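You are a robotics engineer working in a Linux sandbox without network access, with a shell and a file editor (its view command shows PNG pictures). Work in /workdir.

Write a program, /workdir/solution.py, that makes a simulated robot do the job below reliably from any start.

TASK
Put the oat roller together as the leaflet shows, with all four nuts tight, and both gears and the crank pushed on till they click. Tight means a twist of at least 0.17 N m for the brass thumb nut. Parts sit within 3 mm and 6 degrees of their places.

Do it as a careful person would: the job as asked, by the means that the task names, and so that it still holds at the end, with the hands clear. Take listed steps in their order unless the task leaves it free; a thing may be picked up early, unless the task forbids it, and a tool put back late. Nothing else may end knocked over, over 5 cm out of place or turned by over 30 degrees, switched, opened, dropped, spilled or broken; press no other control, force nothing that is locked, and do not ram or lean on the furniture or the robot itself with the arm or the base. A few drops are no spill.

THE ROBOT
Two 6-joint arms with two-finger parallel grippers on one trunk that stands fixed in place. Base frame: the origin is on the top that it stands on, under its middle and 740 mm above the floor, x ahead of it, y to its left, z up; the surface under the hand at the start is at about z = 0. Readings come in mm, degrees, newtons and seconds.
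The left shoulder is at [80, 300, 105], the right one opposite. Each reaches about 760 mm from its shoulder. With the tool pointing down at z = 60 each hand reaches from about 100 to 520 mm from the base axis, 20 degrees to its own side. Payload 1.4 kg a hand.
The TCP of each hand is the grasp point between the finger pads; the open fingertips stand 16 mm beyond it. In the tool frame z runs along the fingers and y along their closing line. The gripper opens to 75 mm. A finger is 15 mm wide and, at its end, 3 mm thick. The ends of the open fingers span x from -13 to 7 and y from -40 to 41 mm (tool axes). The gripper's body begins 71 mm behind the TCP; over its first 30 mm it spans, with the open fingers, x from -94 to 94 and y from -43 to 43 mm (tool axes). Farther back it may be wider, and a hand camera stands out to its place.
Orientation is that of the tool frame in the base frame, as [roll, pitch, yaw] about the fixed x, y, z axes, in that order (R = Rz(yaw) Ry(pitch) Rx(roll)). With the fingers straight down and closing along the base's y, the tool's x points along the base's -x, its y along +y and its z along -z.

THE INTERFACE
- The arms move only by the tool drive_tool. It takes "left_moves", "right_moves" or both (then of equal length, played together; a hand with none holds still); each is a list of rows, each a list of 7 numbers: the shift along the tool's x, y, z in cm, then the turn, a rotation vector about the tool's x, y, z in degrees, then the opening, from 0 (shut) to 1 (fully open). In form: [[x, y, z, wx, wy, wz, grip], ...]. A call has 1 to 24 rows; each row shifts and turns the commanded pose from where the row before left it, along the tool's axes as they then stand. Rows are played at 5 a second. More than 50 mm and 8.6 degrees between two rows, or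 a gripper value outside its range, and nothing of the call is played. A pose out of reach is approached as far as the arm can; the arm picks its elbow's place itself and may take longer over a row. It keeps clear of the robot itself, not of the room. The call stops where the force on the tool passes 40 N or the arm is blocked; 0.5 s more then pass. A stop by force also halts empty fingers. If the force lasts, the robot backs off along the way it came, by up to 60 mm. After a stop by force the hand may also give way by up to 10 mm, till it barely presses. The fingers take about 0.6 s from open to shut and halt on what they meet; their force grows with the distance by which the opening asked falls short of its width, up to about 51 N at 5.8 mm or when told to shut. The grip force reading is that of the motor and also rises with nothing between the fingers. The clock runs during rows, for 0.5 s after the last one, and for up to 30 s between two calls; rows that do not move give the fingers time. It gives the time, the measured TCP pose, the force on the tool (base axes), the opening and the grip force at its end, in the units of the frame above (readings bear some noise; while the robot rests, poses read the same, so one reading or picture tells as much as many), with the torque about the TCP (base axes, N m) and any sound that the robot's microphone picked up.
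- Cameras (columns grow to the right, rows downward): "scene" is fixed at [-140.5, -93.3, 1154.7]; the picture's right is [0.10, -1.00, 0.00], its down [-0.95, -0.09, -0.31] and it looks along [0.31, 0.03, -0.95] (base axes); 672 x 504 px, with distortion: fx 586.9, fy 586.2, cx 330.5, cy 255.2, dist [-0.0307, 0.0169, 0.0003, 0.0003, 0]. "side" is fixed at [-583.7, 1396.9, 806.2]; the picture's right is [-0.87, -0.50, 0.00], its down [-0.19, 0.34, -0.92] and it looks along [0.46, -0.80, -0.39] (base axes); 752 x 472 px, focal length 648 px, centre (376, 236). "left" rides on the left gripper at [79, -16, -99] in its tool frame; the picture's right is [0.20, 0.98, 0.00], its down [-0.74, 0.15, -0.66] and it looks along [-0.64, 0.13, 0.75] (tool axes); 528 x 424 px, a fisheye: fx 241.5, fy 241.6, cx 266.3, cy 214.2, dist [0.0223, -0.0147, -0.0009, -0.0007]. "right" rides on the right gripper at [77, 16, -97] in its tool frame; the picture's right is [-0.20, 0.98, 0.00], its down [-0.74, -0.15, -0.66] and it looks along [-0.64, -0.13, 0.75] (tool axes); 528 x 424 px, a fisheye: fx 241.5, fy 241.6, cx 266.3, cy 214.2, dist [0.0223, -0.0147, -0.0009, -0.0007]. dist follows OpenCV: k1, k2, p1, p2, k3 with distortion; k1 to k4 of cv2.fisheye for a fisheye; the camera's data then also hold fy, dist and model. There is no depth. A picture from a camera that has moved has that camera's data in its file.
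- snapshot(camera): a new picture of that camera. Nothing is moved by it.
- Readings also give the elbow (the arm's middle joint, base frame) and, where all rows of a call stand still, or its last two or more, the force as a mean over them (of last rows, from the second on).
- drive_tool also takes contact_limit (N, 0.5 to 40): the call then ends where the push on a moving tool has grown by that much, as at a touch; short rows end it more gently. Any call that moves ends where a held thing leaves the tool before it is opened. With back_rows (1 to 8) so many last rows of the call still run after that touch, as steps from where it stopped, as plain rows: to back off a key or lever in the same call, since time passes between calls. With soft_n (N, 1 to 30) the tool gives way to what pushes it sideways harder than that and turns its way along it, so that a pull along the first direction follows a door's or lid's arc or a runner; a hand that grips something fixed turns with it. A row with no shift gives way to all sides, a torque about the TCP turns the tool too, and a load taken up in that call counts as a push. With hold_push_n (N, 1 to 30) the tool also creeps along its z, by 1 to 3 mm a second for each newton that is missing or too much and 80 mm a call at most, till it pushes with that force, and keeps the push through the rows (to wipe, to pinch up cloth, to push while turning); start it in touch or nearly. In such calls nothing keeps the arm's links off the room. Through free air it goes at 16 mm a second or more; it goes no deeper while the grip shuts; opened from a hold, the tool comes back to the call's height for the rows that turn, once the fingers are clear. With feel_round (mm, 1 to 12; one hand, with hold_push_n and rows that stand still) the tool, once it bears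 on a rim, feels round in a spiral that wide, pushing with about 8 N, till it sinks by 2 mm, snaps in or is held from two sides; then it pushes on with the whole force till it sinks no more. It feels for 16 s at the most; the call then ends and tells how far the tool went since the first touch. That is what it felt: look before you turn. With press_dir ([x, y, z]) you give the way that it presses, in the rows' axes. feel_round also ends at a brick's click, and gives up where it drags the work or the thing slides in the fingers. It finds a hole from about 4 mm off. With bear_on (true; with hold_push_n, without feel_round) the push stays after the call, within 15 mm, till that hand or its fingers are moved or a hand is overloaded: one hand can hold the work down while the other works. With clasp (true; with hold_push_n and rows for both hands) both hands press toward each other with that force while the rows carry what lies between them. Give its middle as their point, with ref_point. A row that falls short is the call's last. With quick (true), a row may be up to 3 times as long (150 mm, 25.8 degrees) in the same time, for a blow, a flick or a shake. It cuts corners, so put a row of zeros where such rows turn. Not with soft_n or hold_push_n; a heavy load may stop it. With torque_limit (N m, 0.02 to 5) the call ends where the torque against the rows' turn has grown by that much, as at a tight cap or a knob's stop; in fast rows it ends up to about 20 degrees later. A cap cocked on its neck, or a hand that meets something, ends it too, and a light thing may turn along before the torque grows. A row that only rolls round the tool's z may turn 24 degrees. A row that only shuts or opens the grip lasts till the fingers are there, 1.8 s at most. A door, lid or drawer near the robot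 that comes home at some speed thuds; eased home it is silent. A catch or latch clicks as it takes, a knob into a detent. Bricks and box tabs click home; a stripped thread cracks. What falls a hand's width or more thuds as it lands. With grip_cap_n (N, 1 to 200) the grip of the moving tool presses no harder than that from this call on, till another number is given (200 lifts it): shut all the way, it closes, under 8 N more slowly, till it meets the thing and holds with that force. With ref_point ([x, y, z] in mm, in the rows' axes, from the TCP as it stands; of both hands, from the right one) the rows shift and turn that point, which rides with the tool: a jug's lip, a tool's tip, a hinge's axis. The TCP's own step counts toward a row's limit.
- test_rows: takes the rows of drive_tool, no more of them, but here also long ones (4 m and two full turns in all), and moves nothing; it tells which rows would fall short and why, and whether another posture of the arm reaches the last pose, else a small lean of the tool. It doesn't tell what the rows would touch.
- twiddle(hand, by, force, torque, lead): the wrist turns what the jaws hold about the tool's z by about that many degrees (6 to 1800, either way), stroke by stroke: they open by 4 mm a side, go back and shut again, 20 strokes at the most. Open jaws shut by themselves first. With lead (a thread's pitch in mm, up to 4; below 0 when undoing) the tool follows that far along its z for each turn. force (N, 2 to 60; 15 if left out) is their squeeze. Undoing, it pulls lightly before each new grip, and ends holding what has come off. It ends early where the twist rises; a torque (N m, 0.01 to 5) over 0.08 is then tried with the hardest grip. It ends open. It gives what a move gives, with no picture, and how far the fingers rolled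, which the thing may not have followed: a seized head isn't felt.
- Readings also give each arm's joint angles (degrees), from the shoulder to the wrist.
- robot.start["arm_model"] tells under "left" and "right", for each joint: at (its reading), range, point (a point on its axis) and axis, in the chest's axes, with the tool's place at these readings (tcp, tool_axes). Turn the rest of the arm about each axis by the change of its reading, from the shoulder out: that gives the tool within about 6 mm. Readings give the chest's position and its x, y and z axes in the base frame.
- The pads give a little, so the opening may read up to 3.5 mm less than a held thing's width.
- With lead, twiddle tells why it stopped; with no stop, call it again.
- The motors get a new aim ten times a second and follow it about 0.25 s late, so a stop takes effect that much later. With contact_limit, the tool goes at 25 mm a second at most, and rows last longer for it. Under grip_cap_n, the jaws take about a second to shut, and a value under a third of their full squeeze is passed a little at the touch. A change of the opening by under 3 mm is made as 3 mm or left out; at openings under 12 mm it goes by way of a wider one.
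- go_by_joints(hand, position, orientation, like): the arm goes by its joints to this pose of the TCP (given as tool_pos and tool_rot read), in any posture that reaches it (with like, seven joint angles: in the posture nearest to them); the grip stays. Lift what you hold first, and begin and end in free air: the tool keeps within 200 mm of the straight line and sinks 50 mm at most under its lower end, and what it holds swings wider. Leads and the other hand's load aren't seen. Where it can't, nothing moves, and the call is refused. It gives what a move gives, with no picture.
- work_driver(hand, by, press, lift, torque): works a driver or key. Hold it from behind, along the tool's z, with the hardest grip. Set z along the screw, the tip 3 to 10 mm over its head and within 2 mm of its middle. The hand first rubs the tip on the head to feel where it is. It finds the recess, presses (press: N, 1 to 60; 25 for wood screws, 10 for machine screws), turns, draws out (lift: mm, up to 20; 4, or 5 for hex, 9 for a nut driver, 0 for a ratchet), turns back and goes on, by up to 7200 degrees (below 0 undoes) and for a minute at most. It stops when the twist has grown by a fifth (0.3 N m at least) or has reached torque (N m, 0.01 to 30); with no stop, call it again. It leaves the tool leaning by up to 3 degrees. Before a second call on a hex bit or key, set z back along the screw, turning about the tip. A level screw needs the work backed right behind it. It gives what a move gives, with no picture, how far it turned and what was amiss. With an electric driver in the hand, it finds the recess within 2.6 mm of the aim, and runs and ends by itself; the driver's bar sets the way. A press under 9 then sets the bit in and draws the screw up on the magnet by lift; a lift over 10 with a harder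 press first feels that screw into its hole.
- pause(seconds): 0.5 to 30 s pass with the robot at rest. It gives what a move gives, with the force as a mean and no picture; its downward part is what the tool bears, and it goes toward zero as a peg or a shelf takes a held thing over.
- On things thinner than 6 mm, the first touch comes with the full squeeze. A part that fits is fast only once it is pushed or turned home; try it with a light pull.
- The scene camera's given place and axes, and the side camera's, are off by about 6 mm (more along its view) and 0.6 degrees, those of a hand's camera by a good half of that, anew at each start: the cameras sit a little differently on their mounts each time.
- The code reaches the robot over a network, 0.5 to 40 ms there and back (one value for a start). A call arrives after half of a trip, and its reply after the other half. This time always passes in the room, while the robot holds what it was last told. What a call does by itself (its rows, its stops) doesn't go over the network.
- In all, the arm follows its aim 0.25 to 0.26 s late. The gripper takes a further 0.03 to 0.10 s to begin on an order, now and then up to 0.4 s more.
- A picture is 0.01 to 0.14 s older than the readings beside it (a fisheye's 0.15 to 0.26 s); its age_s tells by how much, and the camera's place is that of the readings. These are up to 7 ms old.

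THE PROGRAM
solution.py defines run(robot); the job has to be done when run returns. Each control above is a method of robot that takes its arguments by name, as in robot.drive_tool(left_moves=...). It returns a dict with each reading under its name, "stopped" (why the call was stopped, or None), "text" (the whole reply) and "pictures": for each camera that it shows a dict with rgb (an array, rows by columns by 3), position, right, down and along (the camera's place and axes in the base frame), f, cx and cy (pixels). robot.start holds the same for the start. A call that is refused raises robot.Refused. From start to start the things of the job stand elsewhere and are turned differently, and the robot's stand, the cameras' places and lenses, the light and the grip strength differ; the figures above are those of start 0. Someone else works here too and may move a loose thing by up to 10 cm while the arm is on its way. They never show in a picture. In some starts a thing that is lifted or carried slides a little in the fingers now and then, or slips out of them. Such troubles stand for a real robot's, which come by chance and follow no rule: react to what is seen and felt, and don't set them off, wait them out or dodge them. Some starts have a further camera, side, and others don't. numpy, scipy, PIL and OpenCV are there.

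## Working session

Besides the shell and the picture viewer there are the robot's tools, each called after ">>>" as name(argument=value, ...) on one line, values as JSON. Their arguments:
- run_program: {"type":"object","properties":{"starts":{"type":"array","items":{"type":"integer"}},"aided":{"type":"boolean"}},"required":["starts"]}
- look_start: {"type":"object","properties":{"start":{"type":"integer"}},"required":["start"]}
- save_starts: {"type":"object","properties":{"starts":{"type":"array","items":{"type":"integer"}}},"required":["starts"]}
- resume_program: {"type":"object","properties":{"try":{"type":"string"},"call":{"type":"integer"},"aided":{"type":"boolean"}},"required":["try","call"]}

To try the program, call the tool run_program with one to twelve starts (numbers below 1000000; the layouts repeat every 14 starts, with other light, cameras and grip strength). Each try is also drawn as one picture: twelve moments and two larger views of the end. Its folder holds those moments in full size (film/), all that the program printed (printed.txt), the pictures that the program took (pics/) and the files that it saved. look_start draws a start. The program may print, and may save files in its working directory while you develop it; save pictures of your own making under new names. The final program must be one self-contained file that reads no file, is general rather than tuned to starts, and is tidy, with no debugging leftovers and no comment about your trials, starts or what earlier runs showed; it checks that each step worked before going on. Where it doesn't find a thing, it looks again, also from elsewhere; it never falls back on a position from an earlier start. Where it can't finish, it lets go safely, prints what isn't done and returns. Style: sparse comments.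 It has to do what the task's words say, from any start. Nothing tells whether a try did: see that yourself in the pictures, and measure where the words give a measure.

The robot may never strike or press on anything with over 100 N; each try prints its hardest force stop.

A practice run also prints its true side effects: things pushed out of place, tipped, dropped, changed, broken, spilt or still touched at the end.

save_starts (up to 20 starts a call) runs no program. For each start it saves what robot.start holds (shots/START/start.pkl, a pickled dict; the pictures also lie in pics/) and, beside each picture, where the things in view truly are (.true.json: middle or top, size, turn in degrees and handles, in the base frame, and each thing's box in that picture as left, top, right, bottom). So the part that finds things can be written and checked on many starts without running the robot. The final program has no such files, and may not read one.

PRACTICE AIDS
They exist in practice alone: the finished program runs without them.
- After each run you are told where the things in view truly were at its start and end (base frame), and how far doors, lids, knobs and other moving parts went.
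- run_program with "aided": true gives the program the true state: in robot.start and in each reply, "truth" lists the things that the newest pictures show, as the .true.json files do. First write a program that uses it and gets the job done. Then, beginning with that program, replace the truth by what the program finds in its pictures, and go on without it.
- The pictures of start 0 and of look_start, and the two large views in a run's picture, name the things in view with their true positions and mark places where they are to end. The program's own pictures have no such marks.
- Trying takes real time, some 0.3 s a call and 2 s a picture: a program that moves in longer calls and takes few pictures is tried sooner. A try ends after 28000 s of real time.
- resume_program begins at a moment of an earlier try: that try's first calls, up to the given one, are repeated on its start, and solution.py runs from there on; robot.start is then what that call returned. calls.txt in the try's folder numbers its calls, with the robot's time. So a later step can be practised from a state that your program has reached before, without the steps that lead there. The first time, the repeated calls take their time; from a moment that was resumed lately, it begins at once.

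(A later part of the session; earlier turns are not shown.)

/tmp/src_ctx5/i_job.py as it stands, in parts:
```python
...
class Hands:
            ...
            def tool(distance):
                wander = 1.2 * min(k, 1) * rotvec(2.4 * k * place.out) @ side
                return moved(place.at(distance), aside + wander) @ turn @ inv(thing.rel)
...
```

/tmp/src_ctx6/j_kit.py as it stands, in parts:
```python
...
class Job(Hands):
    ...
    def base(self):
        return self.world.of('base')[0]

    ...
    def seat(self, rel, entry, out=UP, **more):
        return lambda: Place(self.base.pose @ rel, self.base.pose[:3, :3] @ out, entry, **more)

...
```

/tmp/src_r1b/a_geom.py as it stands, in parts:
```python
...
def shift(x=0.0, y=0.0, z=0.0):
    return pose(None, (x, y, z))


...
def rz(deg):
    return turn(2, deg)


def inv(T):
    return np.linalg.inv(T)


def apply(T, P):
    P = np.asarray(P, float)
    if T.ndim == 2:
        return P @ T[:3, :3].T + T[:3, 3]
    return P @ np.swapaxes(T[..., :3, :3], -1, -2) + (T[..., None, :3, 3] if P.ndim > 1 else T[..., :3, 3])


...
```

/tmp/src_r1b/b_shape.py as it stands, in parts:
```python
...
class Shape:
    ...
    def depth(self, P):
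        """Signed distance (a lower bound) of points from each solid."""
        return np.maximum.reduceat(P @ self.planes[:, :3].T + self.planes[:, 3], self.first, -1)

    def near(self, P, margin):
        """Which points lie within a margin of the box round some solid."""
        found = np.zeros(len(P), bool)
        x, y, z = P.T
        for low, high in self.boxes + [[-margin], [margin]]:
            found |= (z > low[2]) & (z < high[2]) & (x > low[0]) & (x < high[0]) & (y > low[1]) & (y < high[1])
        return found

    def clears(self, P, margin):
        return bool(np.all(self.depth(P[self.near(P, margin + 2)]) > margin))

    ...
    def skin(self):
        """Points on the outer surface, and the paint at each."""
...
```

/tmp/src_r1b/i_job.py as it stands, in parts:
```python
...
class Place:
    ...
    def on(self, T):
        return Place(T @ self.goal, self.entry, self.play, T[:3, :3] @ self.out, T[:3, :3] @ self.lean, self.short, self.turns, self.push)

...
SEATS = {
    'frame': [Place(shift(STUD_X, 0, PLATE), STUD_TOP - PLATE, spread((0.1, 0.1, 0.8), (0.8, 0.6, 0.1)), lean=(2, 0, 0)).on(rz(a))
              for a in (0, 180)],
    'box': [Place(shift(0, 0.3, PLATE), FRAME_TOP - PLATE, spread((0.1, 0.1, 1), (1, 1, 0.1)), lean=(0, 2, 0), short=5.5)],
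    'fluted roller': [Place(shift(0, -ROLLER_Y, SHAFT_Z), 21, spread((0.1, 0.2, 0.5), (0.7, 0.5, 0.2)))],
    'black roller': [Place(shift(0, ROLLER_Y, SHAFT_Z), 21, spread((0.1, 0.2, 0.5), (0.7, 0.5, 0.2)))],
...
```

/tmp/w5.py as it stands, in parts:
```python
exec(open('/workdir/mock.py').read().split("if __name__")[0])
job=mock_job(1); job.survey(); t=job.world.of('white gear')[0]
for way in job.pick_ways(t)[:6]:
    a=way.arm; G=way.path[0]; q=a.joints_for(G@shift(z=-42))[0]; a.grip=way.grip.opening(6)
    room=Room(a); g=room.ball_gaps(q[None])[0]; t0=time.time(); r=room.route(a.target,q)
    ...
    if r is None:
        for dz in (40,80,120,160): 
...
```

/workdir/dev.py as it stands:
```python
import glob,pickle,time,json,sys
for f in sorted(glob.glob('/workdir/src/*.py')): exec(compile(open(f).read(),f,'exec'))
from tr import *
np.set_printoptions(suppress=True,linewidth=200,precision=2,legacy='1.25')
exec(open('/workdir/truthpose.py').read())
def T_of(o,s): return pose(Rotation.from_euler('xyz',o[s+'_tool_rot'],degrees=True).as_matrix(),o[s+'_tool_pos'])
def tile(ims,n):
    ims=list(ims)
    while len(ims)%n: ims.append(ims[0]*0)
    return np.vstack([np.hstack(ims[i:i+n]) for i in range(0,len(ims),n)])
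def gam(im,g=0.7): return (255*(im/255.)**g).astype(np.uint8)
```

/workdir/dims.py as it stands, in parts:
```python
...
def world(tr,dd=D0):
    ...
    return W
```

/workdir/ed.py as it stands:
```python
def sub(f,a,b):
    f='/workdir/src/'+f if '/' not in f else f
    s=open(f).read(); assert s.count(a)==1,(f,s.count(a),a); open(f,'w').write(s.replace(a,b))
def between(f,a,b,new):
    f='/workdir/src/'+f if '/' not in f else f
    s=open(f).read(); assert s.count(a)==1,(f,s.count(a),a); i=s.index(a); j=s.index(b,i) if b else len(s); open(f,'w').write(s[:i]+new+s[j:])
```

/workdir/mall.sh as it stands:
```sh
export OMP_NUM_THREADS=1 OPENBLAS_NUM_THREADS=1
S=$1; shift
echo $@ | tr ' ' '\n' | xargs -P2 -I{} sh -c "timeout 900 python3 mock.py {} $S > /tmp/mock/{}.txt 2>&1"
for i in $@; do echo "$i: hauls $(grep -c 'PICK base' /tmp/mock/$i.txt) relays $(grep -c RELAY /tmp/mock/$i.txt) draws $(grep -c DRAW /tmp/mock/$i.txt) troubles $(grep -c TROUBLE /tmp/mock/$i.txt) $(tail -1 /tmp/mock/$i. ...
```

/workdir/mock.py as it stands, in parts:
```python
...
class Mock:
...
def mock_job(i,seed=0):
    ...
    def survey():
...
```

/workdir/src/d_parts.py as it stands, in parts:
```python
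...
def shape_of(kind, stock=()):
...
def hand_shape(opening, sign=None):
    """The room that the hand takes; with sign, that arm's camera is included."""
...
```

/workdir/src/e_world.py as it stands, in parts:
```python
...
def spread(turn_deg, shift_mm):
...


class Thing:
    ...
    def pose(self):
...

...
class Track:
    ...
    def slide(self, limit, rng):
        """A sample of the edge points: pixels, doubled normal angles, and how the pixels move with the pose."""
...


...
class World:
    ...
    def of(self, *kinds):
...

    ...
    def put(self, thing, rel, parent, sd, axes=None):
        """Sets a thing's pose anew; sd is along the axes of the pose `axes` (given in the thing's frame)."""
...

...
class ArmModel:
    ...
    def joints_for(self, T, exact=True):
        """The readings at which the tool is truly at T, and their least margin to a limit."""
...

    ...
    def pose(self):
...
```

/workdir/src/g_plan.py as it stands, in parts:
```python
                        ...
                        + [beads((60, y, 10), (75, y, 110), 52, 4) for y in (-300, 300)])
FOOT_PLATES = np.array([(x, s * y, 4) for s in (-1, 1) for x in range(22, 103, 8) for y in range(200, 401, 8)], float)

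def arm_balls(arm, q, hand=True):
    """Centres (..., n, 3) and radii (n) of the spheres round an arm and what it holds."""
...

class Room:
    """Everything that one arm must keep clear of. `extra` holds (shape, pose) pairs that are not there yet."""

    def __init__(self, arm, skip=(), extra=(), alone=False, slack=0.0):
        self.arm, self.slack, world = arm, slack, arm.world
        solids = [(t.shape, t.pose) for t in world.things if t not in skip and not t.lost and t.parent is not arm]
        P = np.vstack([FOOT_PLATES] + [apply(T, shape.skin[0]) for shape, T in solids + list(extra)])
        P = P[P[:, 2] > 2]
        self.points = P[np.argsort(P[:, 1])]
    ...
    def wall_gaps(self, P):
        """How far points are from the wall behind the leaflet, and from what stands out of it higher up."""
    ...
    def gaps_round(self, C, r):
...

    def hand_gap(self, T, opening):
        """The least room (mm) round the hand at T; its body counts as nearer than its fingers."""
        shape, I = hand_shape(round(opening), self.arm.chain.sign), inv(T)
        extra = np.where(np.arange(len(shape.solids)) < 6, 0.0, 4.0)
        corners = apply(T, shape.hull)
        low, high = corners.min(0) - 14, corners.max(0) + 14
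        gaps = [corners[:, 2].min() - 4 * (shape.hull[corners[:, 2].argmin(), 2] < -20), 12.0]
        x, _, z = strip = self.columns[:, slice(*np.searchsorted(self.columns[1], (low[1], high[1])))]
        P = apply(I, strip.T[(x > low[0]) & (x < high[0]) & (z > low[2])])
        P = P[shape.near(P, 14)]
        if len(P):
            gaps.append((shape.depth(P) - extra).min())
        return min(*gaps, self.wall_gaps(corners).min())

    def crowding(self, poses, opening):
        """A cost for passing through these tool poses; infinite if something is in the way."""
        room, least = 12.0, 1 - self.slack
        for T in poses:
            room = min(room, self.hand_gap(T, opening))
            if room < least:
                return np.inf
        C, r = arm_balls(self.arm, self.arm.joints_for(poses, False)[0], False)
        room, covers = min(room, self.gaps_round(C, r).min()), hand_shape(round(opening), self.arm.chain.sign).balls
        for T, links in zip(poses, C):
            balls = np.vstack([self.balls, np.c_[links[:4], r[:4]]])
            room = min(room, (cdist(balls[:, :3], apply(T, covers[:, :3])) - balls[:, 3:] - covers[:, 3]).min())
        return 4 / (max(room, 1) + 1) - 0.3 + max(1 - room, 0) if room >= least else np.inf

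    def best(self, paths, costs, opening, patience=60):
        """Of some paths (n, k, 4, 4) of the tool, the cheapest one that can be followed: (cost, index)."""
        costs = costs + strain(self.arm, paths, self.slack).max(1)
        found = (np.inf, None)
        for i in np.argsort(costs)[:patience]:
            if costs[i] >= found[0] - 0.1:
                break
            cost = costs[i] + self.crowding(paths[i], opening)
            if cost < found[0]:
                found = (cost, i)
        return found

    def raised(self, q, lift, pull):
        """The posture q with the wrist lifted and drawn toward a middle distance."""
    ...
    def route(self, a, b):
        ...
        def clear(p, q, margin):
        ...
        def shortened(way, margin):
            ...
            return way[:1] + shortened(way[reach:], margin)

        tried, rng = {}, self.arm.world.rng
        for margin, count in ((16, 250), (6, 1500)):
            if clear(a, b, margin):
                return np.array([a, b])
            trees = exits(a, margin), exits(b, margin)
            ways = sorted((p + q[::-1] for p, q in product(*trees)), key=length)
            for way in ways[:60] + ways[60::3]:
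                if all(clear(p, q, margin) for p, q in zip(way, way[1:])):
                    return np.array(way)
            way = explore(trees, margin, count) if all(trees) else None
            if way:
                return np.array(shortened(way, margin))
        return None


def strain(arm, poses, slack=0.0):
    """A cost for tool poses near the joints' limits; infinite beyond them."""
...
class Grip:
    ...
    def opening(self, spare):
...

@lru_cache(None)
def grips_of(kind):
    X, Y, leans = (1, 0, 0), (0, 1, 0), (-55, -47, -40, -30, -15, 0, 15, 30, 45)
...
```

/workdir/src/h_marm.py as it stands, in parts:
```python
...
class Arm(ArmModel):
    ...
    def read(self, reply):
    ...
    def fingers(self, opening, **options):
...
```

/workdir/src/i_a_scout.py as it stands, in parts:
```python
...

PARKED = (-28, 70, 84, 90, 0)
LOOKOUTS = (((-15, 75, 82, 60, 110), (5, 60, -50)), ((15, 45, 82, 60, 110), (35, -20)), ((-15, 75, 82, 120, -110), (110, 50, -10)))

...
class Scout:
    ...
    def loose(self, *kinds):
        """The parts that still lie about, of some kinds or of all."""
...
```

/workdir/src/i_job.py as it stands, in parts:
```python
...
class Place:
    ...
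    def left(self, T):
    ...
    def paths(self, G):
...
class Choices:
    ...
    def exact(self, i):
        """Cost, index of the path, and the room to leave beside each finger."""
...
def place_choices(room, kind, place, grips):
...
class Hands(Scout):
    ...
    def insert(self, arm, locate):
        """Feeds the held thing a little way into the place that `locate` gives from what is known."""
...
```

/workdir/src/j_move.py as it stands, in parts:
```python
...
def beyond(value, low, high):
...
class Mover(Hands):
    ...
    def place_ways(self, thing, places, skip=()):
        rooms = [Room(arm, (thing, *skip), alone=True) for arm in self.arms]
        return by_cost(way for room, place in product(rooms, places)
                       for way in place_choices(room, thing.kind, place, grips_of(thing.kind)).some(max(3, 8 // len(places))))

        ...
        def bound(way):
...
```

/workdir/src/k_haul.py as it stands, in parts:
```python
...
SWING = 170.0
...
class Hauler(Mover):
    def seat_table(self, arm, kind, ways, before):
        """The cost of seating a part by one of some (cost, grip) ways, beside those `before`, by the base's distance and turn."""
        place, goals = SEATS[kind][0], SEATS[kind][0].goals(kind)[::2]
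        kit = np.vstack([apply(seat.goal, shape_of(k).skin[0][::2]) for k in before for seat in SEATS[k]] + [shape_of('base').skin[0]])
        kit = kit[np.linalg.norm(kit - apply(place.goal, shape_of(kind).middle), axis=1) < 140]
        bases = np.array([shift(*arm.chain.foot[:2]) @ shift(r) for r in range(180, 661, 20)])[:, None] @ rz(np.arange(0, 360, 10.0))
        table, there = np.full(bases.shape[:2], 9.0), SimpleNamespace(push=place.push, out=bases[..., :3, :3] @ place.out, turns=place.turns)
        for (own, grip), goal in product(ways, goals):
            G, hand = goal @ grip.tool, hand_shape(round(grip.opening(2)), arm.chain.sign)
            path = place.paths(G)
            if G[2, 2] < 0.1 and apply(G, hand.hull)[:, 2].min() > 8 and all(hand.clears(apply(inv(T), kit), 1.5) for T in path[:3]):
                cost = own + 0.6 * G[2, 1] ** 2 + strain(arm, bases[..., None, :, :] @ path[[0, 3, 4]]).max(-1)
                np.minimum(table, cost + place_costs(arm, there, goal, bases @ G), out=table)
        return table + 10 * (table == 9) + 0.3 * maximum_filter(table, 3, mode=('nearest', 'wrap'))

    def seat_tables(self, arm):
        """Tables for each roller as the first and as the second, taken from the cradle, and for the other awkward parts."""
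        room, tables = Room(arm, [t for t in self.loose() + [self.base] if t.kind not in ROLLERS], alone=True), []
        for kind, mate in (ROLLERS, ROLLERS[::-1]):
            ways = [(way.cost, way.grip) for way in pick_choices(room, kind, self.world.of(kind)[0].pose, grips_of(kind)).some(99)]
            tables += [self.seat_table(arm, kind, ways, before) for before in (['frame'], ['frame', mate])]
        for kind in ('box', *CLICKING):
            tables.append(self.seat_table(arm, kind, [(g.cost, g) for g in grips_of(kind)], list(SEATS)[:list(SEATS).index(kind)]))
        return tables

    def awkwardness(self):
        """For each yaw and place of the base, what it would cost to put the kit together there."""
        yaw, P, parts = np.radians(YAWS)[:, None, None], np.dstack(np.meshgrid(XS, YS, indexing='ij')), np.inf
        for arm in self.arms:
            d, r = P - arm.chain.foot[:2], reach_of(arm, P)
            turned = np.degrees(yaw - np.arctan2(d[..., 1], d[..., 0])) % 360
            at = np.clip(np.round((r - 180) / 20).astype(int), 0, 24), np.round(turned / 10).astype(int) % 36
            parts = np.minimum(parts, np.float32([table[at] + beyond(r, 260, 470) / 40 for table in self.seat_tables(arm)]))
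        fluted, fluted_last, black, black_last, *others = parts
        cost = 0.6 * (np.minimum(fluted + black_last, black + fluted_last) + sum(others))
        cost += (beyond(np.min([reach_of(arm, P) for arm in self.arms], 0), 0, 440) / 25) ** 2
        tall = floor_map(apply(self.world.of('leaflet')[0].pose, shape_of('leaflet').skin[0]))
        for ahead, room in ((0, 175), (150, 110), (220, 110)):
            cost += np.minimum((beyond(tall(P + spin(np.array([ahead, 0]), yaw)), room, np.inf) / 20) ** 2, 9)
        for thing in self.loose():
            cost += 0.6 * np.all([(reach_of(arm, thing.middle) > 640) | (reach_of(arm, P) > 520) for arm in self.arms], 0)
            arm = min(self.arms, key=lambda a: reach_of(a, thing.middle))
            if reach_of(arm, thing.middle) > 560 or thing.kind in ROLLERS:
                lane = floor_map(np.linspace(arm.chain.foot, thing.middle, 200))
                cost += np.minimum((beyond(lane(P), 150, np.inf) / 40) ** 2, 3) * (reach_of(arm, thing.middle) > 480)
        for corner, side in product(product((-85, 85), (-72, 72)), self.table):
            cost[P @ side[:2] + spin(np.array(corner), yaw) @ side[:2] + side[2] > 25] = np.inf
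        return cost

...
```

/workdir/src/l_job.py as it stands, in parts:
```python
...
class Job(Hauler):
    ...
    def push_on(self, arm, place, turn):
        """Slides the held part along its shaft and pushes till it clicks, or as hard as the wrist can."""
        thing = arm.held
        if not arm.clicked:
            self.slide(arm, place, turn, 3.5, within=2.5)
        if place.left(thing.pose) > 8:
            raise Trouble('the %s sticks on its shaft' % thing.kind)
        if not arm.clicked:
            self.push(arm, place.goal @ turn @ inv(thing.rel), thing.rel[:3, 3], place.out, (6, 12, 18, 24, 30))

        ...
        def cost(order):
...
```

```bash
cd /workdir; export OMP_NUM_THREADS=1 OPENBLAS_NUM_THREADS=1; cat > /tmp/p5.py <<'E'
import sys; sys.path.insert(0,'/workdir')
from ed import *
f='g_plan.py'
sub(f,"""            return found

        def explore""","""            folded = (way + [np.r_[way[-1][0], PARKED]] for way in found)
            return found + list(islice((way for way in folded if clear(*way[-2:], margin)), 1))

        def explore""")
sub(f,"for way in ways[:60] + ways[60::3]:","for way in ways[:60] + ways[60::3] + [p + q[::-1] for p, q in zip(trees[0][-1:], trees[1][-1:])]:")
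sub(f,"""            for way in ways[:60] + ways[60::3] + [p + q[::-1] for p, q in zip(trees[0][-1:], trees[1][-1:])]:
                if all(clear(p, q, margin) for p, q in zip(way, way[1:])):
                    return np.array(way)
            way = explore(trees, margin, count) if all(trees) else None
            if way:
                return np.array(shortened(way, margin))
""","""            if all(trees):
                ways = ways[:60] + ways[60::3] + [trees[0][-1] + trees[1][-1][::-1]]
                way = next((way for way in ways if all(clear(p, q, margin) for p, q in zip(way, way[1:]))), None)
                way = way or explore(trees, margin, count)
                if way:
                    return np.array(shortened(way, margin))
""")
sub(f,"FOOT_PLATES = ","PARKED = (-28, 70, 84, 90, 0)\nFOOT_PLATES = ")
sub('i_a_scout.py',"PARKED = (-28, 70, 84, 90, 0)\n","")
E
python3 /tmp/p5.py; python3 /tmp/w5.py | grep -v "^   "; (sh mall.sh 0 0 1 2 3 4 5 6 7 8 9 10 11 12 13 > /tmp/mall0.txt 2>&1 &) ; sleep 540; cat /tmp/mall0.txt; tail -qn1 /tmp/mock/*.txt | cut -c1-120
```

```text
right 0.9 [ 0.  0. -1.] [125.   1. 118.  62.  90. -26.] gaps [12. 13. 14. 16.] [79 14 78 11] route 4 0.2
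right 0.9 [ 0.  0. -1.] [128.  -1. 120.  61.  90. -38.] gaps [18. 20. 20. 20.] [106 107   0   1] route 4 0.2
right 1.1 [ 0.2  0.2 -1. ] [146.  -7. 130.  60. 105. -79.] gaps [20. 20. 20. 20.] [0 1 2 3] route 3 0.1
left 1.1 [ 0.  0. -1.] [100.  34.  73.  72.  90.  86.] gaps [ 7. 11. 14. 15.] [ 14  11 105  10] route 4 7.4
left 1.1 [ 0.  0. -1.] [100.  35.  74.  72.  90.  86.] gaps [ 8. 12. 14. 16.] [ 14  11 105  10] route 4 3.2
left 1.3 [-0.3  0.1 -1. ] [93. 38. 72. 73. 75. 78.] gaps [-3. 15. 19. 20.] [14 11 10  0] route 2 0.0
0: hauls 2 relays 3 draws 0 troubles 6 FAILED the brass gear sticks on its shaft pics 177 rows 3868 calls 411 cpu 44
1: hauls 2 relays 2 draws 0 troubles 6 FAILED the brass gear sticks on its shaft pics 171 rows 3822 calls 397 cpu 51
2: hauls 2 relays 3 draws 0 troubles 6 FAILED the brass gear sticks on its shaft pics 177 rows 3626 calls 388 cpu 42
3: hauls 2 relays 0 draws 0 troubles 6 FAILED the brass gear sticks on its shaft pics 159 rows 3274 calls 351 cpu 37
4: hauls 1 relays 3 draws 0 troubles 6 FAILED the brass gear sticks on its shaft pics 173 rows 3747 calls 392 cpu 39
5: hauls 1 relays 2 draws 0 troubles 6 FAILED the brass gear sticks on its shaft pics 167 rows 3738 calls 388 cpu 40
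6: hauls 4 relays 4 draws 2 troubles 6 FAILED the brass gear sticks on its shaft pics 198 rows 3921 calls 437 cpu 42
7: hauls 5 relays 5 draws 0 troubles 6 FAILED the brass gear sticks on its shaft pics 201 rows 4262 calls 461 cpu 45
8: hauls 4 relays 4 draws 4 troubles 6 FAILED the brass gear sticks on its shaft pics 204 rows 3989 calls 445 cpu 45
9: hauls 1 relays 5 draws 0 troubles 6 FAILED the brass gear sticks on its shaft pics 185 rows 4017 calls 419 cpu 39
10: hauls 4 relays 4 draws 0 troubles 6 FAILED the brass gear sticks on its shaft pics 191 rows 4079 calls 437 cpu 38
11: hauls 2 relays 3 draws 2 troubles 6 FAILED the brass gear sticks on its shaft pics 184 rows 3778 calls 403 cpu 40
12: hauls 1 relays 4 draws 4 troubles 6 FAILED the brass gear sticks on its shaft pics 193 rows 3826 calls 427 cpu 44
13: hauls 3 relays 4 draws 0 troubles 6 FAILED the brass gear sticks on its shaft pics 187 rows 4223 calls 449 cpu 38
FAILED the brass gear sticks on its shaft pics 177 rows 3868 calls 411 cpu 44
FAILED the brass gear sticks on its shaft pics 171 rows 3822 calls 397 cpu 51
FAILED the brass gear sticks on its shaft pics 191 rows 4079 calls 437 cpu 38
FAILED the brass gear sticks on its shaft pics 184 rows 3778 calls 403 cpu 40
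FAILED the brass gear sticks on its shaft pics 193 rows 3826 calls 427 cpu 44
FAILED the brass gear sticks on its shaft pics 187 rows 4223 calls 449 cpu 38
FAILED the brass gear sticks on its shaft pics 177 rows 3626 calls 388 cpu 42
FAILED the brass gear sticks on its shaft pics 159 rows 3274 calls 351 cpu 37
FAILED the brass gear sticks on its shaft pics 173 rows 3747 calls 392 cpu 39
FAILED the brass gear sticks on its shaft pics 167 rows 3738 calls 388 cpu 40
FAILED the brass gear sticks on its shaft pics 198 rows 3921 calls 437 cpu 42
FAILED the brass gear sticks on its shaft pics 201 rows 4262 calls 461 cpu 45
FAILED the brass gear sticks on its shaft pics 204 rows 3989 calls 445 cpu 45
FAILED the brass gear sticks on its shaft pics 185 rows 4017 calls 419 cpu 39
10: hauls 4 relays 4 draws 5 troubles 0 DONE pics 181 rows 3823 calls 431 cpu 101
```

```bash
cd /workdir; export OMP_NUM_THREADS=1 OPENBLAS_NUM_THREADS=1; python3 - <<'E'
import sys; sys.path.insert(0,'/workdir')
from ed import *
sub('l_job.py',"""        if not arm.clicked:
            self.slide(arm, place, turn, 3.5, within=2.5)""","""        if place.left(thing.pose) > 5:
            self.slide(arm, place, turn, 3.5, within=2.5)""")
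E
timeout 575 sh mall.sh 3 0 1 2 3 4 5 6 7 8 9 10 11 12 13; for i in 0 1 2 3 4 5 6 7 8 9 10 11 12 13; do echo "$i $(grep ROUTE /tmp/mock/$i.txt | tail -1 | sed 's/.*to//') $(grep -E "CARRY (white|brass|crank)" /tmp/mock/$i.txt | awk '{k=$4; a[k]=($5=="gear")?$6:$5} END{for(k in a) printf "%s %s ", k, a[k]}') $(grep -m1 SWING /tmp/mock/$i.txt | cut -d' ' -f4 | cut -c1-5) $(grep POISE /tmp/mock/$i.txt | tail -1 | cut -d' ' -f5 | cut -c1-4)"; done
```

```text
0: hauls 2 relays 4 draws 0 troubles 0 DONE pics 159 rows 3674 calls 372 cpu 40
1: hauls 2 relays 44 draws 0 troubles 6 FAILED the crank cannot be brought to its place pics 238 rows 4522 calls 509 cpu 74
2: hauls 2 relays 45 draws 0 troubles 6 FAILED the crank cannot be brought to its place pics 244 rows 4350 calls 504 cpu 70
3: hauls 2 relays 42 draws 0 troubles 6 FAILED the crank cannot be brought to its place pics 226 rows 4019 calls 471 cpu 70
4: hauls 2 relays 2 draws 0 troubles 6 FAILED the brass gear cannot be brought to its place pics 123 rows 2915 calls 291 cpu 39
5: hauls 1 relays 44 draws 0 troubles 6 FAILED the crank cannot be brought to its place pics 234 rows 4324 calls 500 cpu 80
6: hauls 4 relays 46 draws 3 troubles 6 FAILED the crank cannot be brought to its place pics 268 rows 4693 calls 558 cpu 68
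7: hauls 4 relays 5 draws 0 troubles 0 DONE pics 173 rows 3886 calls 408 cpu 41
8: hauls 4 relays 45 draws 5 troubles 6 FAILED the crank cannot be brought to its place pics 268 rows 4689 calls 556 cpu 76
9: hauls 1 relays 6 draws 2 troubles 0 DONE pics 173 rows 3672 calls 390 cpu 49
10: hauls 4 relays 6 draws 5 troubles 0 DONE pics 194 rows 4196 calls 447 cpu 41
11: hauls 2 relays 45 draws 2 troubles 6 FAILED the crank cannot be brought to its place pics 251 rows 4471 calls 521 cpu 60
12: hauls 1 relays 45 draws 4 troubles 6 FAILED the crank cannot be brought to its place pics 254 rows 4372 calls 525 cpu 62
13: hauls 3 relays 6 draws 4 troubles 0 DONE pics 188 rows 4077 calls 442 cpu 39
0  [ 227.42 -104.26   63.22] 7.9 6.0 [] white 1.4 crank 2.8 brass 2.1  30.00 1.41
1  [315.77 112.36 -88.75] 7.1 6.0 [] white 2.4 crank 0.8 brass 2.1   
2  [ 403.95 -367.18 -132.63] 9.4 6.7 [] white 3.0 crank 1.0 brass 2.8   
3  [ 386.14 -307.98 -121.68] 9.6 6.7 [] white 3.6 crank 1.0 brass 2.4   
4  [ 249.03 -130.52 -173.67] 8.1 6.6 [] white 3.9   
5  [339.09  -5.39 -78.16] 7.1 6.6 [] white 2.2 crank 0.8 brass 1.9   
6  [ 447.3  -143.02  -85.15] 10.3 8.7 [] white 2.9 crank 0.9 brass 2.2   
7  [366.03 -46.83 115.64] 9.0 7.6 [] white 2.4 crank 2.3 brass 1.9  22.50 1.02
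8  [ 415.65 -155.44  -92.81] 11.1 9.8 [] white 3.2 crank 0.8 brass 2.4   
9  [ 278.82 -122.97   65.2 ] 7.9 7.6 [] white 1.4 crank 3.0 brass 1.5  14.99 1.22
10  [354.87 -83.24  93.88] 9.7 8.7 [] white 1.8 crank 2.0 brass 1.5  22.49 1.06
11  [ 428.46 -293.45  -96.8 ] 14.0 9.4 [] white 3.2 crank 1.0 brass 2.3   
12  [408.35 -88.87 -70.41] 11.1 9.1 [] white 3.3 crank 1.1 brass 2.3   
13  [404.17 -24.28 120.73] 9.9 8.7 [] white 3.9 crank 2.4 brass 1.9  22.50 1.00
```

```bash
cd /workdir; grep -A9 -m1 "FETCH crank" /tmp/mock/1.txt | cut -c1-170; grep -A5 -m1 "FETCH brass" /tmp/mock/4.txt | cut -c1-170; export OMP_NUM_THREADS=1; cat > /tmp/w6.py <<'E'
exec(open('/workdir/dev.py').read())
for g in grips_of('crank'): print(g.centre, 'z',np.round(g.tool[:3,2],2),'x',np.round(g.tool[:3,0],2),round(g.cost,1))
E
python3 /tmp/w6.py | awk '{print}' | grep -E "^\[14\. +-?0\. +-24" | head -40
```

```text
309 41.7 FETCH crank [] [3.1, 3.2, 3.5]
309 42.3 RELAY crank [  51. -141.   11.] 14 16 None
309 42.5 RELAY crank [  51. -141.   11.] 14 0 [183. -56.]
309 42.5 PICK crank left [  47. -100.   11.] tool z [ 0.21 -0.16 -0.97] x [-0.77  0.58 -0.26] centre [ 14.  -0. -24.] cost 0.55 1.52 6
316 43.1 CARRY crank 0.8 tool z [ 0.14 -0.22 -0.97]
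321 43.6 FETCH crank [] [3.1, 3.2, 3.5]
321 44.2 RELAY crank [172. -96.  11.] 16 16 None
321 44.4 RELAY crank [172. -96.  11.] 16 0 [ 388. -182.]
321 44.4 PICK crank right [183. -56.  11.] tool z [ 0.  0. -1.] x [ 0.54 -0.84 -0.  ] centre [ 14.  -0. -32.] cost 0.64 1.44 6
327 44.5 CARRY crank 0.7 tool z [-0.  0. -1.]
290 35.2 FETCH brass gear [] []
290 35.5 TROUBLE Trouble('the brass gear cannot be brought to its place') 
291 35.9 FETCH brass gear [] []
291 36.1 TROUBLE Trouble('the brass gear cannot be brought to its place') 
291 36.6 FETCH brass gear [] []
291 36.8 TROUBLE Trouble('the brass gear cannot be brought to its place') 
```

```bash
cd /workdir; export OMP_NUM_THREADS=1 OPENBLAS_NUM_THREADS=1; python3 - <<'E'
import sys; sys.path.insert(0,'/workdir')
from ed import *
sub('g_plan.py',"""@lru_cache(None)
def symmetries(kind):""","""def grips_for(thing):
    \"\"\"The grips that can be taken on a thing as it lies.\"\"\"
    return [g for g in grips_of(thing.kind) if (thing.pose @ symmetries(thing.kind) @ g.tool)[:, 2, 2].min() < -0.25]


@lru_cache(None)
def symmetries(kind):""")
sub('j_move.py',"place_choices(room, thing.kind, place, grips_of(thing.kind))","place_choices(room, thing.kind, place, grips_for(thing))")
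sub('k_haul.py',"[(g.cost, g) for g in grips_of(kind)]","[(g.cost, g) for g in grips_for(*self.world.of(kind))]")
sub('k_haul.py',"""        return table + 10 * (table == 9) + 0.3 * maximum_filter(table, 3, mode=('nearest', 'wrap'))""",
"""        return table + 0.3 * beyond(table, 0, 3) ** 2 + 0.3 * maximum_filter(table, 3, mode=('nearest', 'wrap'))""")
sub('k_haul.py',"beyond(r, 260, 470) / 40","beyond(r, 320, 470) / 30")
E
cat > /tmp/w3.py <<'E'
exec(open('/workdir/mock.py').read().split("if __name__")[0])
for L in (1,0):
  job=mock_job(L); a=job.arms[1]; print(L,np.round(job.world.of('crank')[0].pose[2,:3]))
  t=job.seat_table(a,'crank',[(g.cost,g) for g in grips_for(*job.world.of('crank'))],list(SEATS)[:8])
  print('turn',list(range(60,310,20)))
  for i in range(6,18,2): print(180+20*i,' '.join('%4.1f'%min(v,9.9) if v<9.9 else '   .' for v in t[i,6:31:2]))
E
python3 /tmp/w3.py; timeout 500 sh mall.sh 3 1 2 3 4 5 6 8 11 12 0; cat > rep.sh <<'E'
for i in $@; do echo "$i $(grep ROUTE /tmp/mock/$i.txt | tail -1 | sed 's/.*to//') $(grep -E "CARRY (white|brass|crank)" /tmp/mock/$i.txt | awk '{k=$4; a[k]=($5=="gear")?$6:$5} END{for(k in a) printf "%s %s ", k, a[k]}') $(grep -m1 SWING /tmp/mock/$i.txt | cut -d' ' -f4 | cut -c1-5) $(grep 'PICK crank' /tmp/mock/$i.txt | tail -1 | sed 's/.*centre//; s/cost.*//')"; done
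E
sh rep.sh 0 1 2 3 4 5 6 8 11 12
```

```text
1 [0. 1. 0.]
turn [60, 80, 100, 120, 140, 160, 180, 200, 220, 240, 260, 280, 300]
300  3.8  3.9  4.6  7.3  8.7  4.1  5.5    .    .    .    .    .    .
340  3.8  3.9  4.7  6.8  7.9  4.2  4.7  7.8    .    .    .    .    .
380  3.7  3.9  4.5  6.1  6.0  4.1  4.2  6.5    .    .    .    .    .
420  3.8  3.9  4.3  5.5  5.3  3.9  4.3  6.1    .    .    .    .    .
460  3.8  3.9  4.1  4.9  4.5  3.8  4.3  5.9    .    .    .    .    .
500  3.8  3.8  4.0  4.3  4.2  3.9  4.3  5.6    .    .    .    .    .
0 [0. 1. 0.]
turn [60, 80, 100, 120, 140, 160, 180, 200, 220, 240, 260, 280, 300]
300  3.8  3.9  4.6  7.3  8.7  4.1  5.5    .    .    .    .    .    .
340  3.8  3.9  4.7  6.8  7.9  4.2  4.7  7.8    .    .    .    .    .
380  3.7  3.9  4.5  6.1  6.0  4.1  4.2  6.5    .    .    .    .    .
420  3.8  3.9  4.3  5.5  5.3  3.9  4.3  6.1    .    .    .    .    .
460  3.8  3.9  4.1  4.9  4.5  3.8  4.3  5.9    .    .    .    .    .
500  3.8  3.8  4.0  4.3  4.2  3.9  4.3  5.6    .    .    .    .    .
1: hauls 2 relays 2 draws 0 troubles 0 DONE pics 147 rows 3364 calls 348 cpu 50
2: hauls 4 relays 8 draws 0 troubles 0 DONE pics 191 rows 4018 calls 431 cpu 49
3: hauls 3 relays 5 draws 0 troubles 0 DONE pics 169 rows 3794 calls 393 cpu 52
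4: hauls 3 relays 5 draws 0 troubles 0 DONE pics 169 rows 3882 calls 397 cpu 47
5: hauls 2 relays 3 draws 0 troubles 6 FAILED the crank cannot be brought to its place pics 136 rows 3094 calls 316 cpu 51
6: hauls 4 relays 9 draws 5 troubles 0 DONE pics 213 rows 4383 calls 473 cpu 58
8: hauls 5 relays 9 draws 5 troubles 0 DONE pics 215 rows 4654 calls 495 cpu 65
11: hauls 4 relays 8 draws 4 troubles 0 DONE pics 204 rows 4299 calls 461 cpu 53
12: hauls 4 relays 6 draws 5 troubles 0 DONE pics 195 rows 4172 calls 442 cpu 61
0: hauls 3 relays 4 draws 0 troubles 0 DONE pics 163 rows 3619 calls 381 cpu 52
0  [270.18 -55.52  68.46] 8.1 6.8 [] white 1.5 crank 2.9 brass 2.2  30.00  [ 40.  -0. -55.] 
1  [ 326.88  128.26 -131.17] 10.2 7.5 [] white 2.3 crank 2.3 brass 2.8  14.99  [ 40.  -0. -55.] 
2  [354.25 -68.92  75.22] 6.7 6.7 [] white 1.3 crank 2.7 brass 1.5  30.00  [ 40.  -0. -55.] 
3  [ 312.98 -102.89   85.6 ] 7.1 6.7 [] white 1.7 crank 2.2 brass 1.4  22.50  [ 40.  -0. -55.] 
4  [281.33 -63.57  79.27] 7.3 6.8 [] white 1.5 crank 2.3 brass 2.0  22.50  [ 40.  -0. -55.] 
5  [276.4   13.98 -42.19] 9.3 6.8 [] white 2.4 brass 2.4   
6  [291.67 -70.26 104.52] 9.7 9.0 [] white 2.5 crank 2.6 brass 1.9  29.99  [ 40.  -0. -55.] 
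8  [305.18 -76.56 111.7 ] 10.4 10.3 [] white 2.6 crank 2.4 brass 2.2  29.99  [ 40.  -0. -55.] 
11  [288.73 -81.3  116.18] 10.2 9.8 [] white 2.5 crank 2.8 brass 2.6  30.00  [ 40.  -0. -55.] 
12  [288.53 -59.33  93.21] 9.9 9.3 [] white 2.6 crank 2.2 brass 2.0  22.50  [ 40.  -0. -55.] 
```

```bash
cd /workdir; export OMP_NUM_THREADS=1 OPENBLAS_NUM_THREADS=1; cat > /tmp/w7.py <<'E'
exec(open('/workdir/mock.py').read().split("if __name__")[0])
job=mock_job(5); W=job.world; job.survey(); cr=W.of('crank')[0]; print(np.round(cr.pose[2,:3]))
def build(B,upto):
    job.base.rel=B
    for k in upto:
        for t,s in zip(W.of(k),SEATS[k]): W.put(t,s.goal,job.base,spread(1,1))
B=shift(276,14)@rz(-42); build(B,list(SEATS)[:8]); gs=grips_for(cr)
for a in job.arms:
  for skip in ((),job.loose()+W.of('cradle')):
    room=Room(a,skip,alone=True); place=SEATS['crank'][0].on(B)
    ch=place_choices(room,'crank',place,gs)
    for i in np.argsort(ch.bound+[g.cost for g in gs])[:9]:
        if ch.bound[i]==np.inf: continue
        c,j,sp=ch.exact(i); j0=np.argmin(ch.costs[i]+strain(a,ch.paths[i]).max(-1)); P=ch.paths[i][j0]
        C,rr=arm_balls(a,a.joints_for(P,False)[0],False); g=room.gaps_round(C,rr)
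        print(a.side,len(skip),gs[i].centre,'bound %.1f exact %.1f j %s j0 %d handgap %s link %.0f(%d) z%s x%s'%(ch.bound[i],c,j,j0,[round(room.hand_gap(T,gs[i].opening(2)),1) for T in P[:3]],g.min(),g.min(0).argmin(),np.round(inv(B)[:3,:3]@P[0][:3,2],1),np.round(inv(B)[:3,:3]@P[0][:3,0],1)))
E
python3 /tmp/w7.py
```

```text
[0. 1. 0.]
left 0 [ 40.  -0. -55.] bound 1.9 exact inf j None j0 8 handgap [-1.9, -2.1, 8.3] link 20(0) z[ 0.3 -0.9 -0.2] x[-1.  -0.2 -0.1]
left 0 [ 40.  -0. -55.] bound 1.9 exact inf j None j0 8 handgap [-16.9, -12.2, -16.8] link 20(0) z[ 0.5 -0.8 -0.2] x[-0.9 -0.5 -0.1]
left 0 [ 14.  -0. -32.] bound 2.0 exact inf j None j0 6 handgap [-14.8, -14.5, -7.5] link 20(0) z[-0.  -0.8 -0.6] x[-0.  -0.6  0.8]
left 0 [ 14.  -0. -32.] bound 1.9 exact inf j None j0 6 handgap [-15.0, -14.8, -8.5] link 20(0) z[-0.  -0.7 -0.7] x[-0.  -0.7  0.7]
left 0 [ 14.  -0. -24.] bound 2.3 exact inf j None j0 7 handgap [-15.0, -14.7, -5.0] link 20(0) z[-0.  -0.7 -0.7] x[-0.  -0.7  0.7]
left 0 [ 40.  -0. -55.] bound 1.8 exact inf j None j0 8 handgap [-20.7, -18.2, -20.5] link 20(0) z[ 0.6 -0.7 -0.2] x[-0.8 -0.6 -0.2]
left 0 [ 14.  -0. -32.] bound 2.5 exact inf j None j0 8 handgap [-14.1, -13.0, -4.8] link 20(0) z[-0.  -0.7 -0.7] x[-0.  -0.7  0.7]
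left 0 [ 40.  -0. -55.] bound 1.7 exact inf j None j0 8 handgap [-21.0, -19.8, -20.7] link 20(0) z[ 0.7 -0.7 -0.2] x[-0.7 -0.7 -0.2]
left 0 [ 14.  -0. -24.] bound 2.8 exact inf j None j0 8 handgap [-14.4, -13.2, -4.2] link 20(0) z[-0.  -0.7 -0.7] x[-0.  -0.7  0.7]
left 4 [ 40.  -0. -55.] bound 1.9 exact inf j None j0 8 handgap [-1.9, -2.1, 8.3] link 20(0) z[ 0.3 -0.9 -0.2] x[-1.  -0.2 -0.1]
left 4 [ 40.  -0. -55.] bound 1.9 exact inf j None j0 8 handgap [-16.9, -12.2, -16.8] link 20(0) z[ 0.5 -0.8 -0.2] x[-0.9 -0.5 -0.1]
left 4 [ 14.  -0. -32.] bound 2.0 exact inf j None j0 6 handgap [-14.8, -14.5, -7.5] link 20(0) z[-0.  -0.8 -0.6] x[-0.  -0.6  0.8]
left 4 [ 14.  -0. -32.] bound 1.9 exact inf j None j0 6 handgap [-15.0, -14.8, -8.5] link 20(0) z[-0.  -0.7 -0.7] x[-0.  -0.7  0.7]
left 4 [ 14.  -0. -24.] bound 2.3 exact inf j None j0 7 handgap [-15.0, -14.7, -5.0] link 20(0) z[-0.  -0.7 -0.7] x[-0.  -0.7  0.7]
left 4 [ 40.  -0. -55.] bound 1.8 exact inf j None j0 8 handgap [-20.7, -18.2, -20.5] link 20(0) z[ 0.6 -0.7 -0.2] x[-0.8 -0.6 -0.2]
left 4 [ 14.  -0. -32.] bound 2.5 exact inf j None j0 8 handgap [-14.1, -13.0, -4.8] link 20(0) z[-0.  -0.7 -0.7] x[-0.  -0.7  0.7]
left 4 [ 40.  -0. -55.] bound 1.7 exact inf j None j0 8 handgap [-21.0, -19.8, -20.7] link 20(0) z[ 0.7 -0.7 -0.2] x[-0.7 -0.7 -0.2]
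left 4 [ 14.  -0. -24.] bound 2.8 exact inf j None j0 8 handgap [-14.4, -13.2, -4.2] link 20(0) z[-0.  -0.7 -0.7] x[-0.  -0.7  0.7]
right 0 [ 14.  -0. -32.] bound 3.8 exact inf j None j0 12 handgap [-4.6, 1.4, -0.3] link 20(0) z[-0.   0.2 -1. ] x[-0.  -1.  -0.2]
right 0 [ 14.  -0. -32.] bound 5.1 exact inf j None j0 12 handgap [-4.8, 0.8, -0.8] link 20(0) z[-0.  0. -1.] x[-0. -1. -0.]
right 4 [ 14.  -0. -32.] bound 3.8 exact inf j None j0 12 handgap [-4.6, 1.4, -0.3] link 20(0) z[-0.   0.2 -1. ] x[-0.  -1.  -0.2]
right 4 [ 14.  -0. -32.] bound 5.1 exact inf j None j0 12 handgap [-4.8, 0.8, -0.8] link 20(0) z[-0.  0. -1.] x[-0. -1. -0.]
```

```bash
cd /workdir; export OMP_NUM_THREADS=1 OPENBLAS_NUM_THREADS=1; python3 - <<'E'
import sys; sys.path.insert(0,'/workdir')
from ed import *
f='g_plan.py'
between(f,"    def hand_gap(self","    def crowding",'''    def hand_gap(self, T, opening):
        shape = hand_shape(round(opening), self.arm.chain.sign)
        corners = apply(T, shape.hull)
        low, high = corners.min(0) - 14, corners.max(0) + 14
        x, _, z = strip = self.columns[:, slice(*np.searchsorted(self.columns[1], (low[1], high[1])))]
        return min(hand_room(shape, T, strip.T[(x > low[0]) & (x < high[0]) & (z > low[2])]), self.wall_gaps(corners).min())

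''')
sub(f,"class Room:",'''def hand_room(shape, T, P):
    """The least room (mm) between the hand at T and the table or some points; its body counts as nearer than its fingers."""
    P, heights = apply(inv(T), P), apply(T, shape.hull)[:, 2] - 4 * (shape.hull[:, 2] < -20)
    return (shape.depth(P[shape.near(P, 14)]) - 4 * (np.arange(len(shape.solids)) >= 6)).min(initial=min(heights.min(), 12))


class Room:''')
f='k_haul.py'
sub(f,"""            if G[2, 2] < 0.1 and apply(G, hand.hull)[:, 2].min() > 8 and all(hand.clears(apply(inv(T), kit), 1.5) for T in path[:3]):
                cost = own + 0.6 * G[2, 1] ** 2 + strain""","""            if G[2, 2] < 0.1 and all(hand_room(hand, T, kit) > 1.6 for T in path[:3]):
                cost = own + 0.6 * G[2, 1] ** 2 + strain""")
sub(f,"kit = np.vstack([apply(seat.goal, shape_of(k).skin[0][::2]) for k","kit = np.vstack([apply(seat.goal, shape_of(k).skin[0]) for k")
E
timeout 570 sh mall.sh 5 5 1 0 7 9 10 13 2;  sh rep.sh 5 1 0 7 9 10 13 2
```

```text
5: hauls 2 relays 3 draws 0 troubles 0 DONE pics 153 rows 3385 calls 363 cpu 46
1: hauls 2 relays 2 draws 0 troubles 0 DONE pics 147 rows 3375 calls 347 cpu 58
0: hauls 2 relays 3 draws 0 troubles 6 FAILED the crank cannot be brought to its place pics 136 rows 3049 calls 314 cpu 55
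7: hauls 6 relays 3 draws 0 troubles 6 FAILED the crank cannot be brought to its place pics 152 rows 3310 calls 354 cpu 48
9: hauls 3 relays 47 draws 0 troubles 6 FAILED the brass gear cannot be brought to its place pics 253 rows 4551 calls 536 cpu 315
10: hauls 5 relays 6 draws 5 troubles 0 DONE pics 199 rows 4202 calls 455 cpu 63
13: hauls 4 relays 3 draws 4 troubles 0 DONE pics 174 rows 3805 calls 409 cpu 45
2: hauls 4 relays 6 draws 0 troubles 6 FAILED the crank cannot be brought to its place pics 162 rows 3483 calls 373 cpu 65
5  [ 333.19   -7.12 -150.27] 9.8 8.4 [] white 2.7 crank 2.5 brass 2.1  22.49  [ 40.  -0. -55.] 
1  [ 326.88  128.26 -131.17] 9.9 7.2 [] white 2.2 crank 2.3 brass 2.0  15.00  [ 40.  -0. -55.] 
0  [211.52 -19.09 -48.09] 10.8 7.2 [] white 2.2 brass 2.2   
7  [277.26  54.52 -43.44] 10.9 10.0 [] white 2.3 brass 2.1   
9  [216.57  16.98 117.78] 10.1 9.8 [] white 2.4 brass 0.9   
10  [300.16  73.74 147.31] 11.8 10.9 [] white 2.3 crank 2.9 brass 3.0  29.99  [ 40.  -0. -55.] 
13  [328.97  60.21 165.97] 10.8 10.8 [] white 1.6 crank 2.9 brass 2.1  22.49  [ 40.  -0. -55.] 
2  [256.72 -11.72 -42.37] 10.2 8.8 [] white 3.2 brass 2.3   
```

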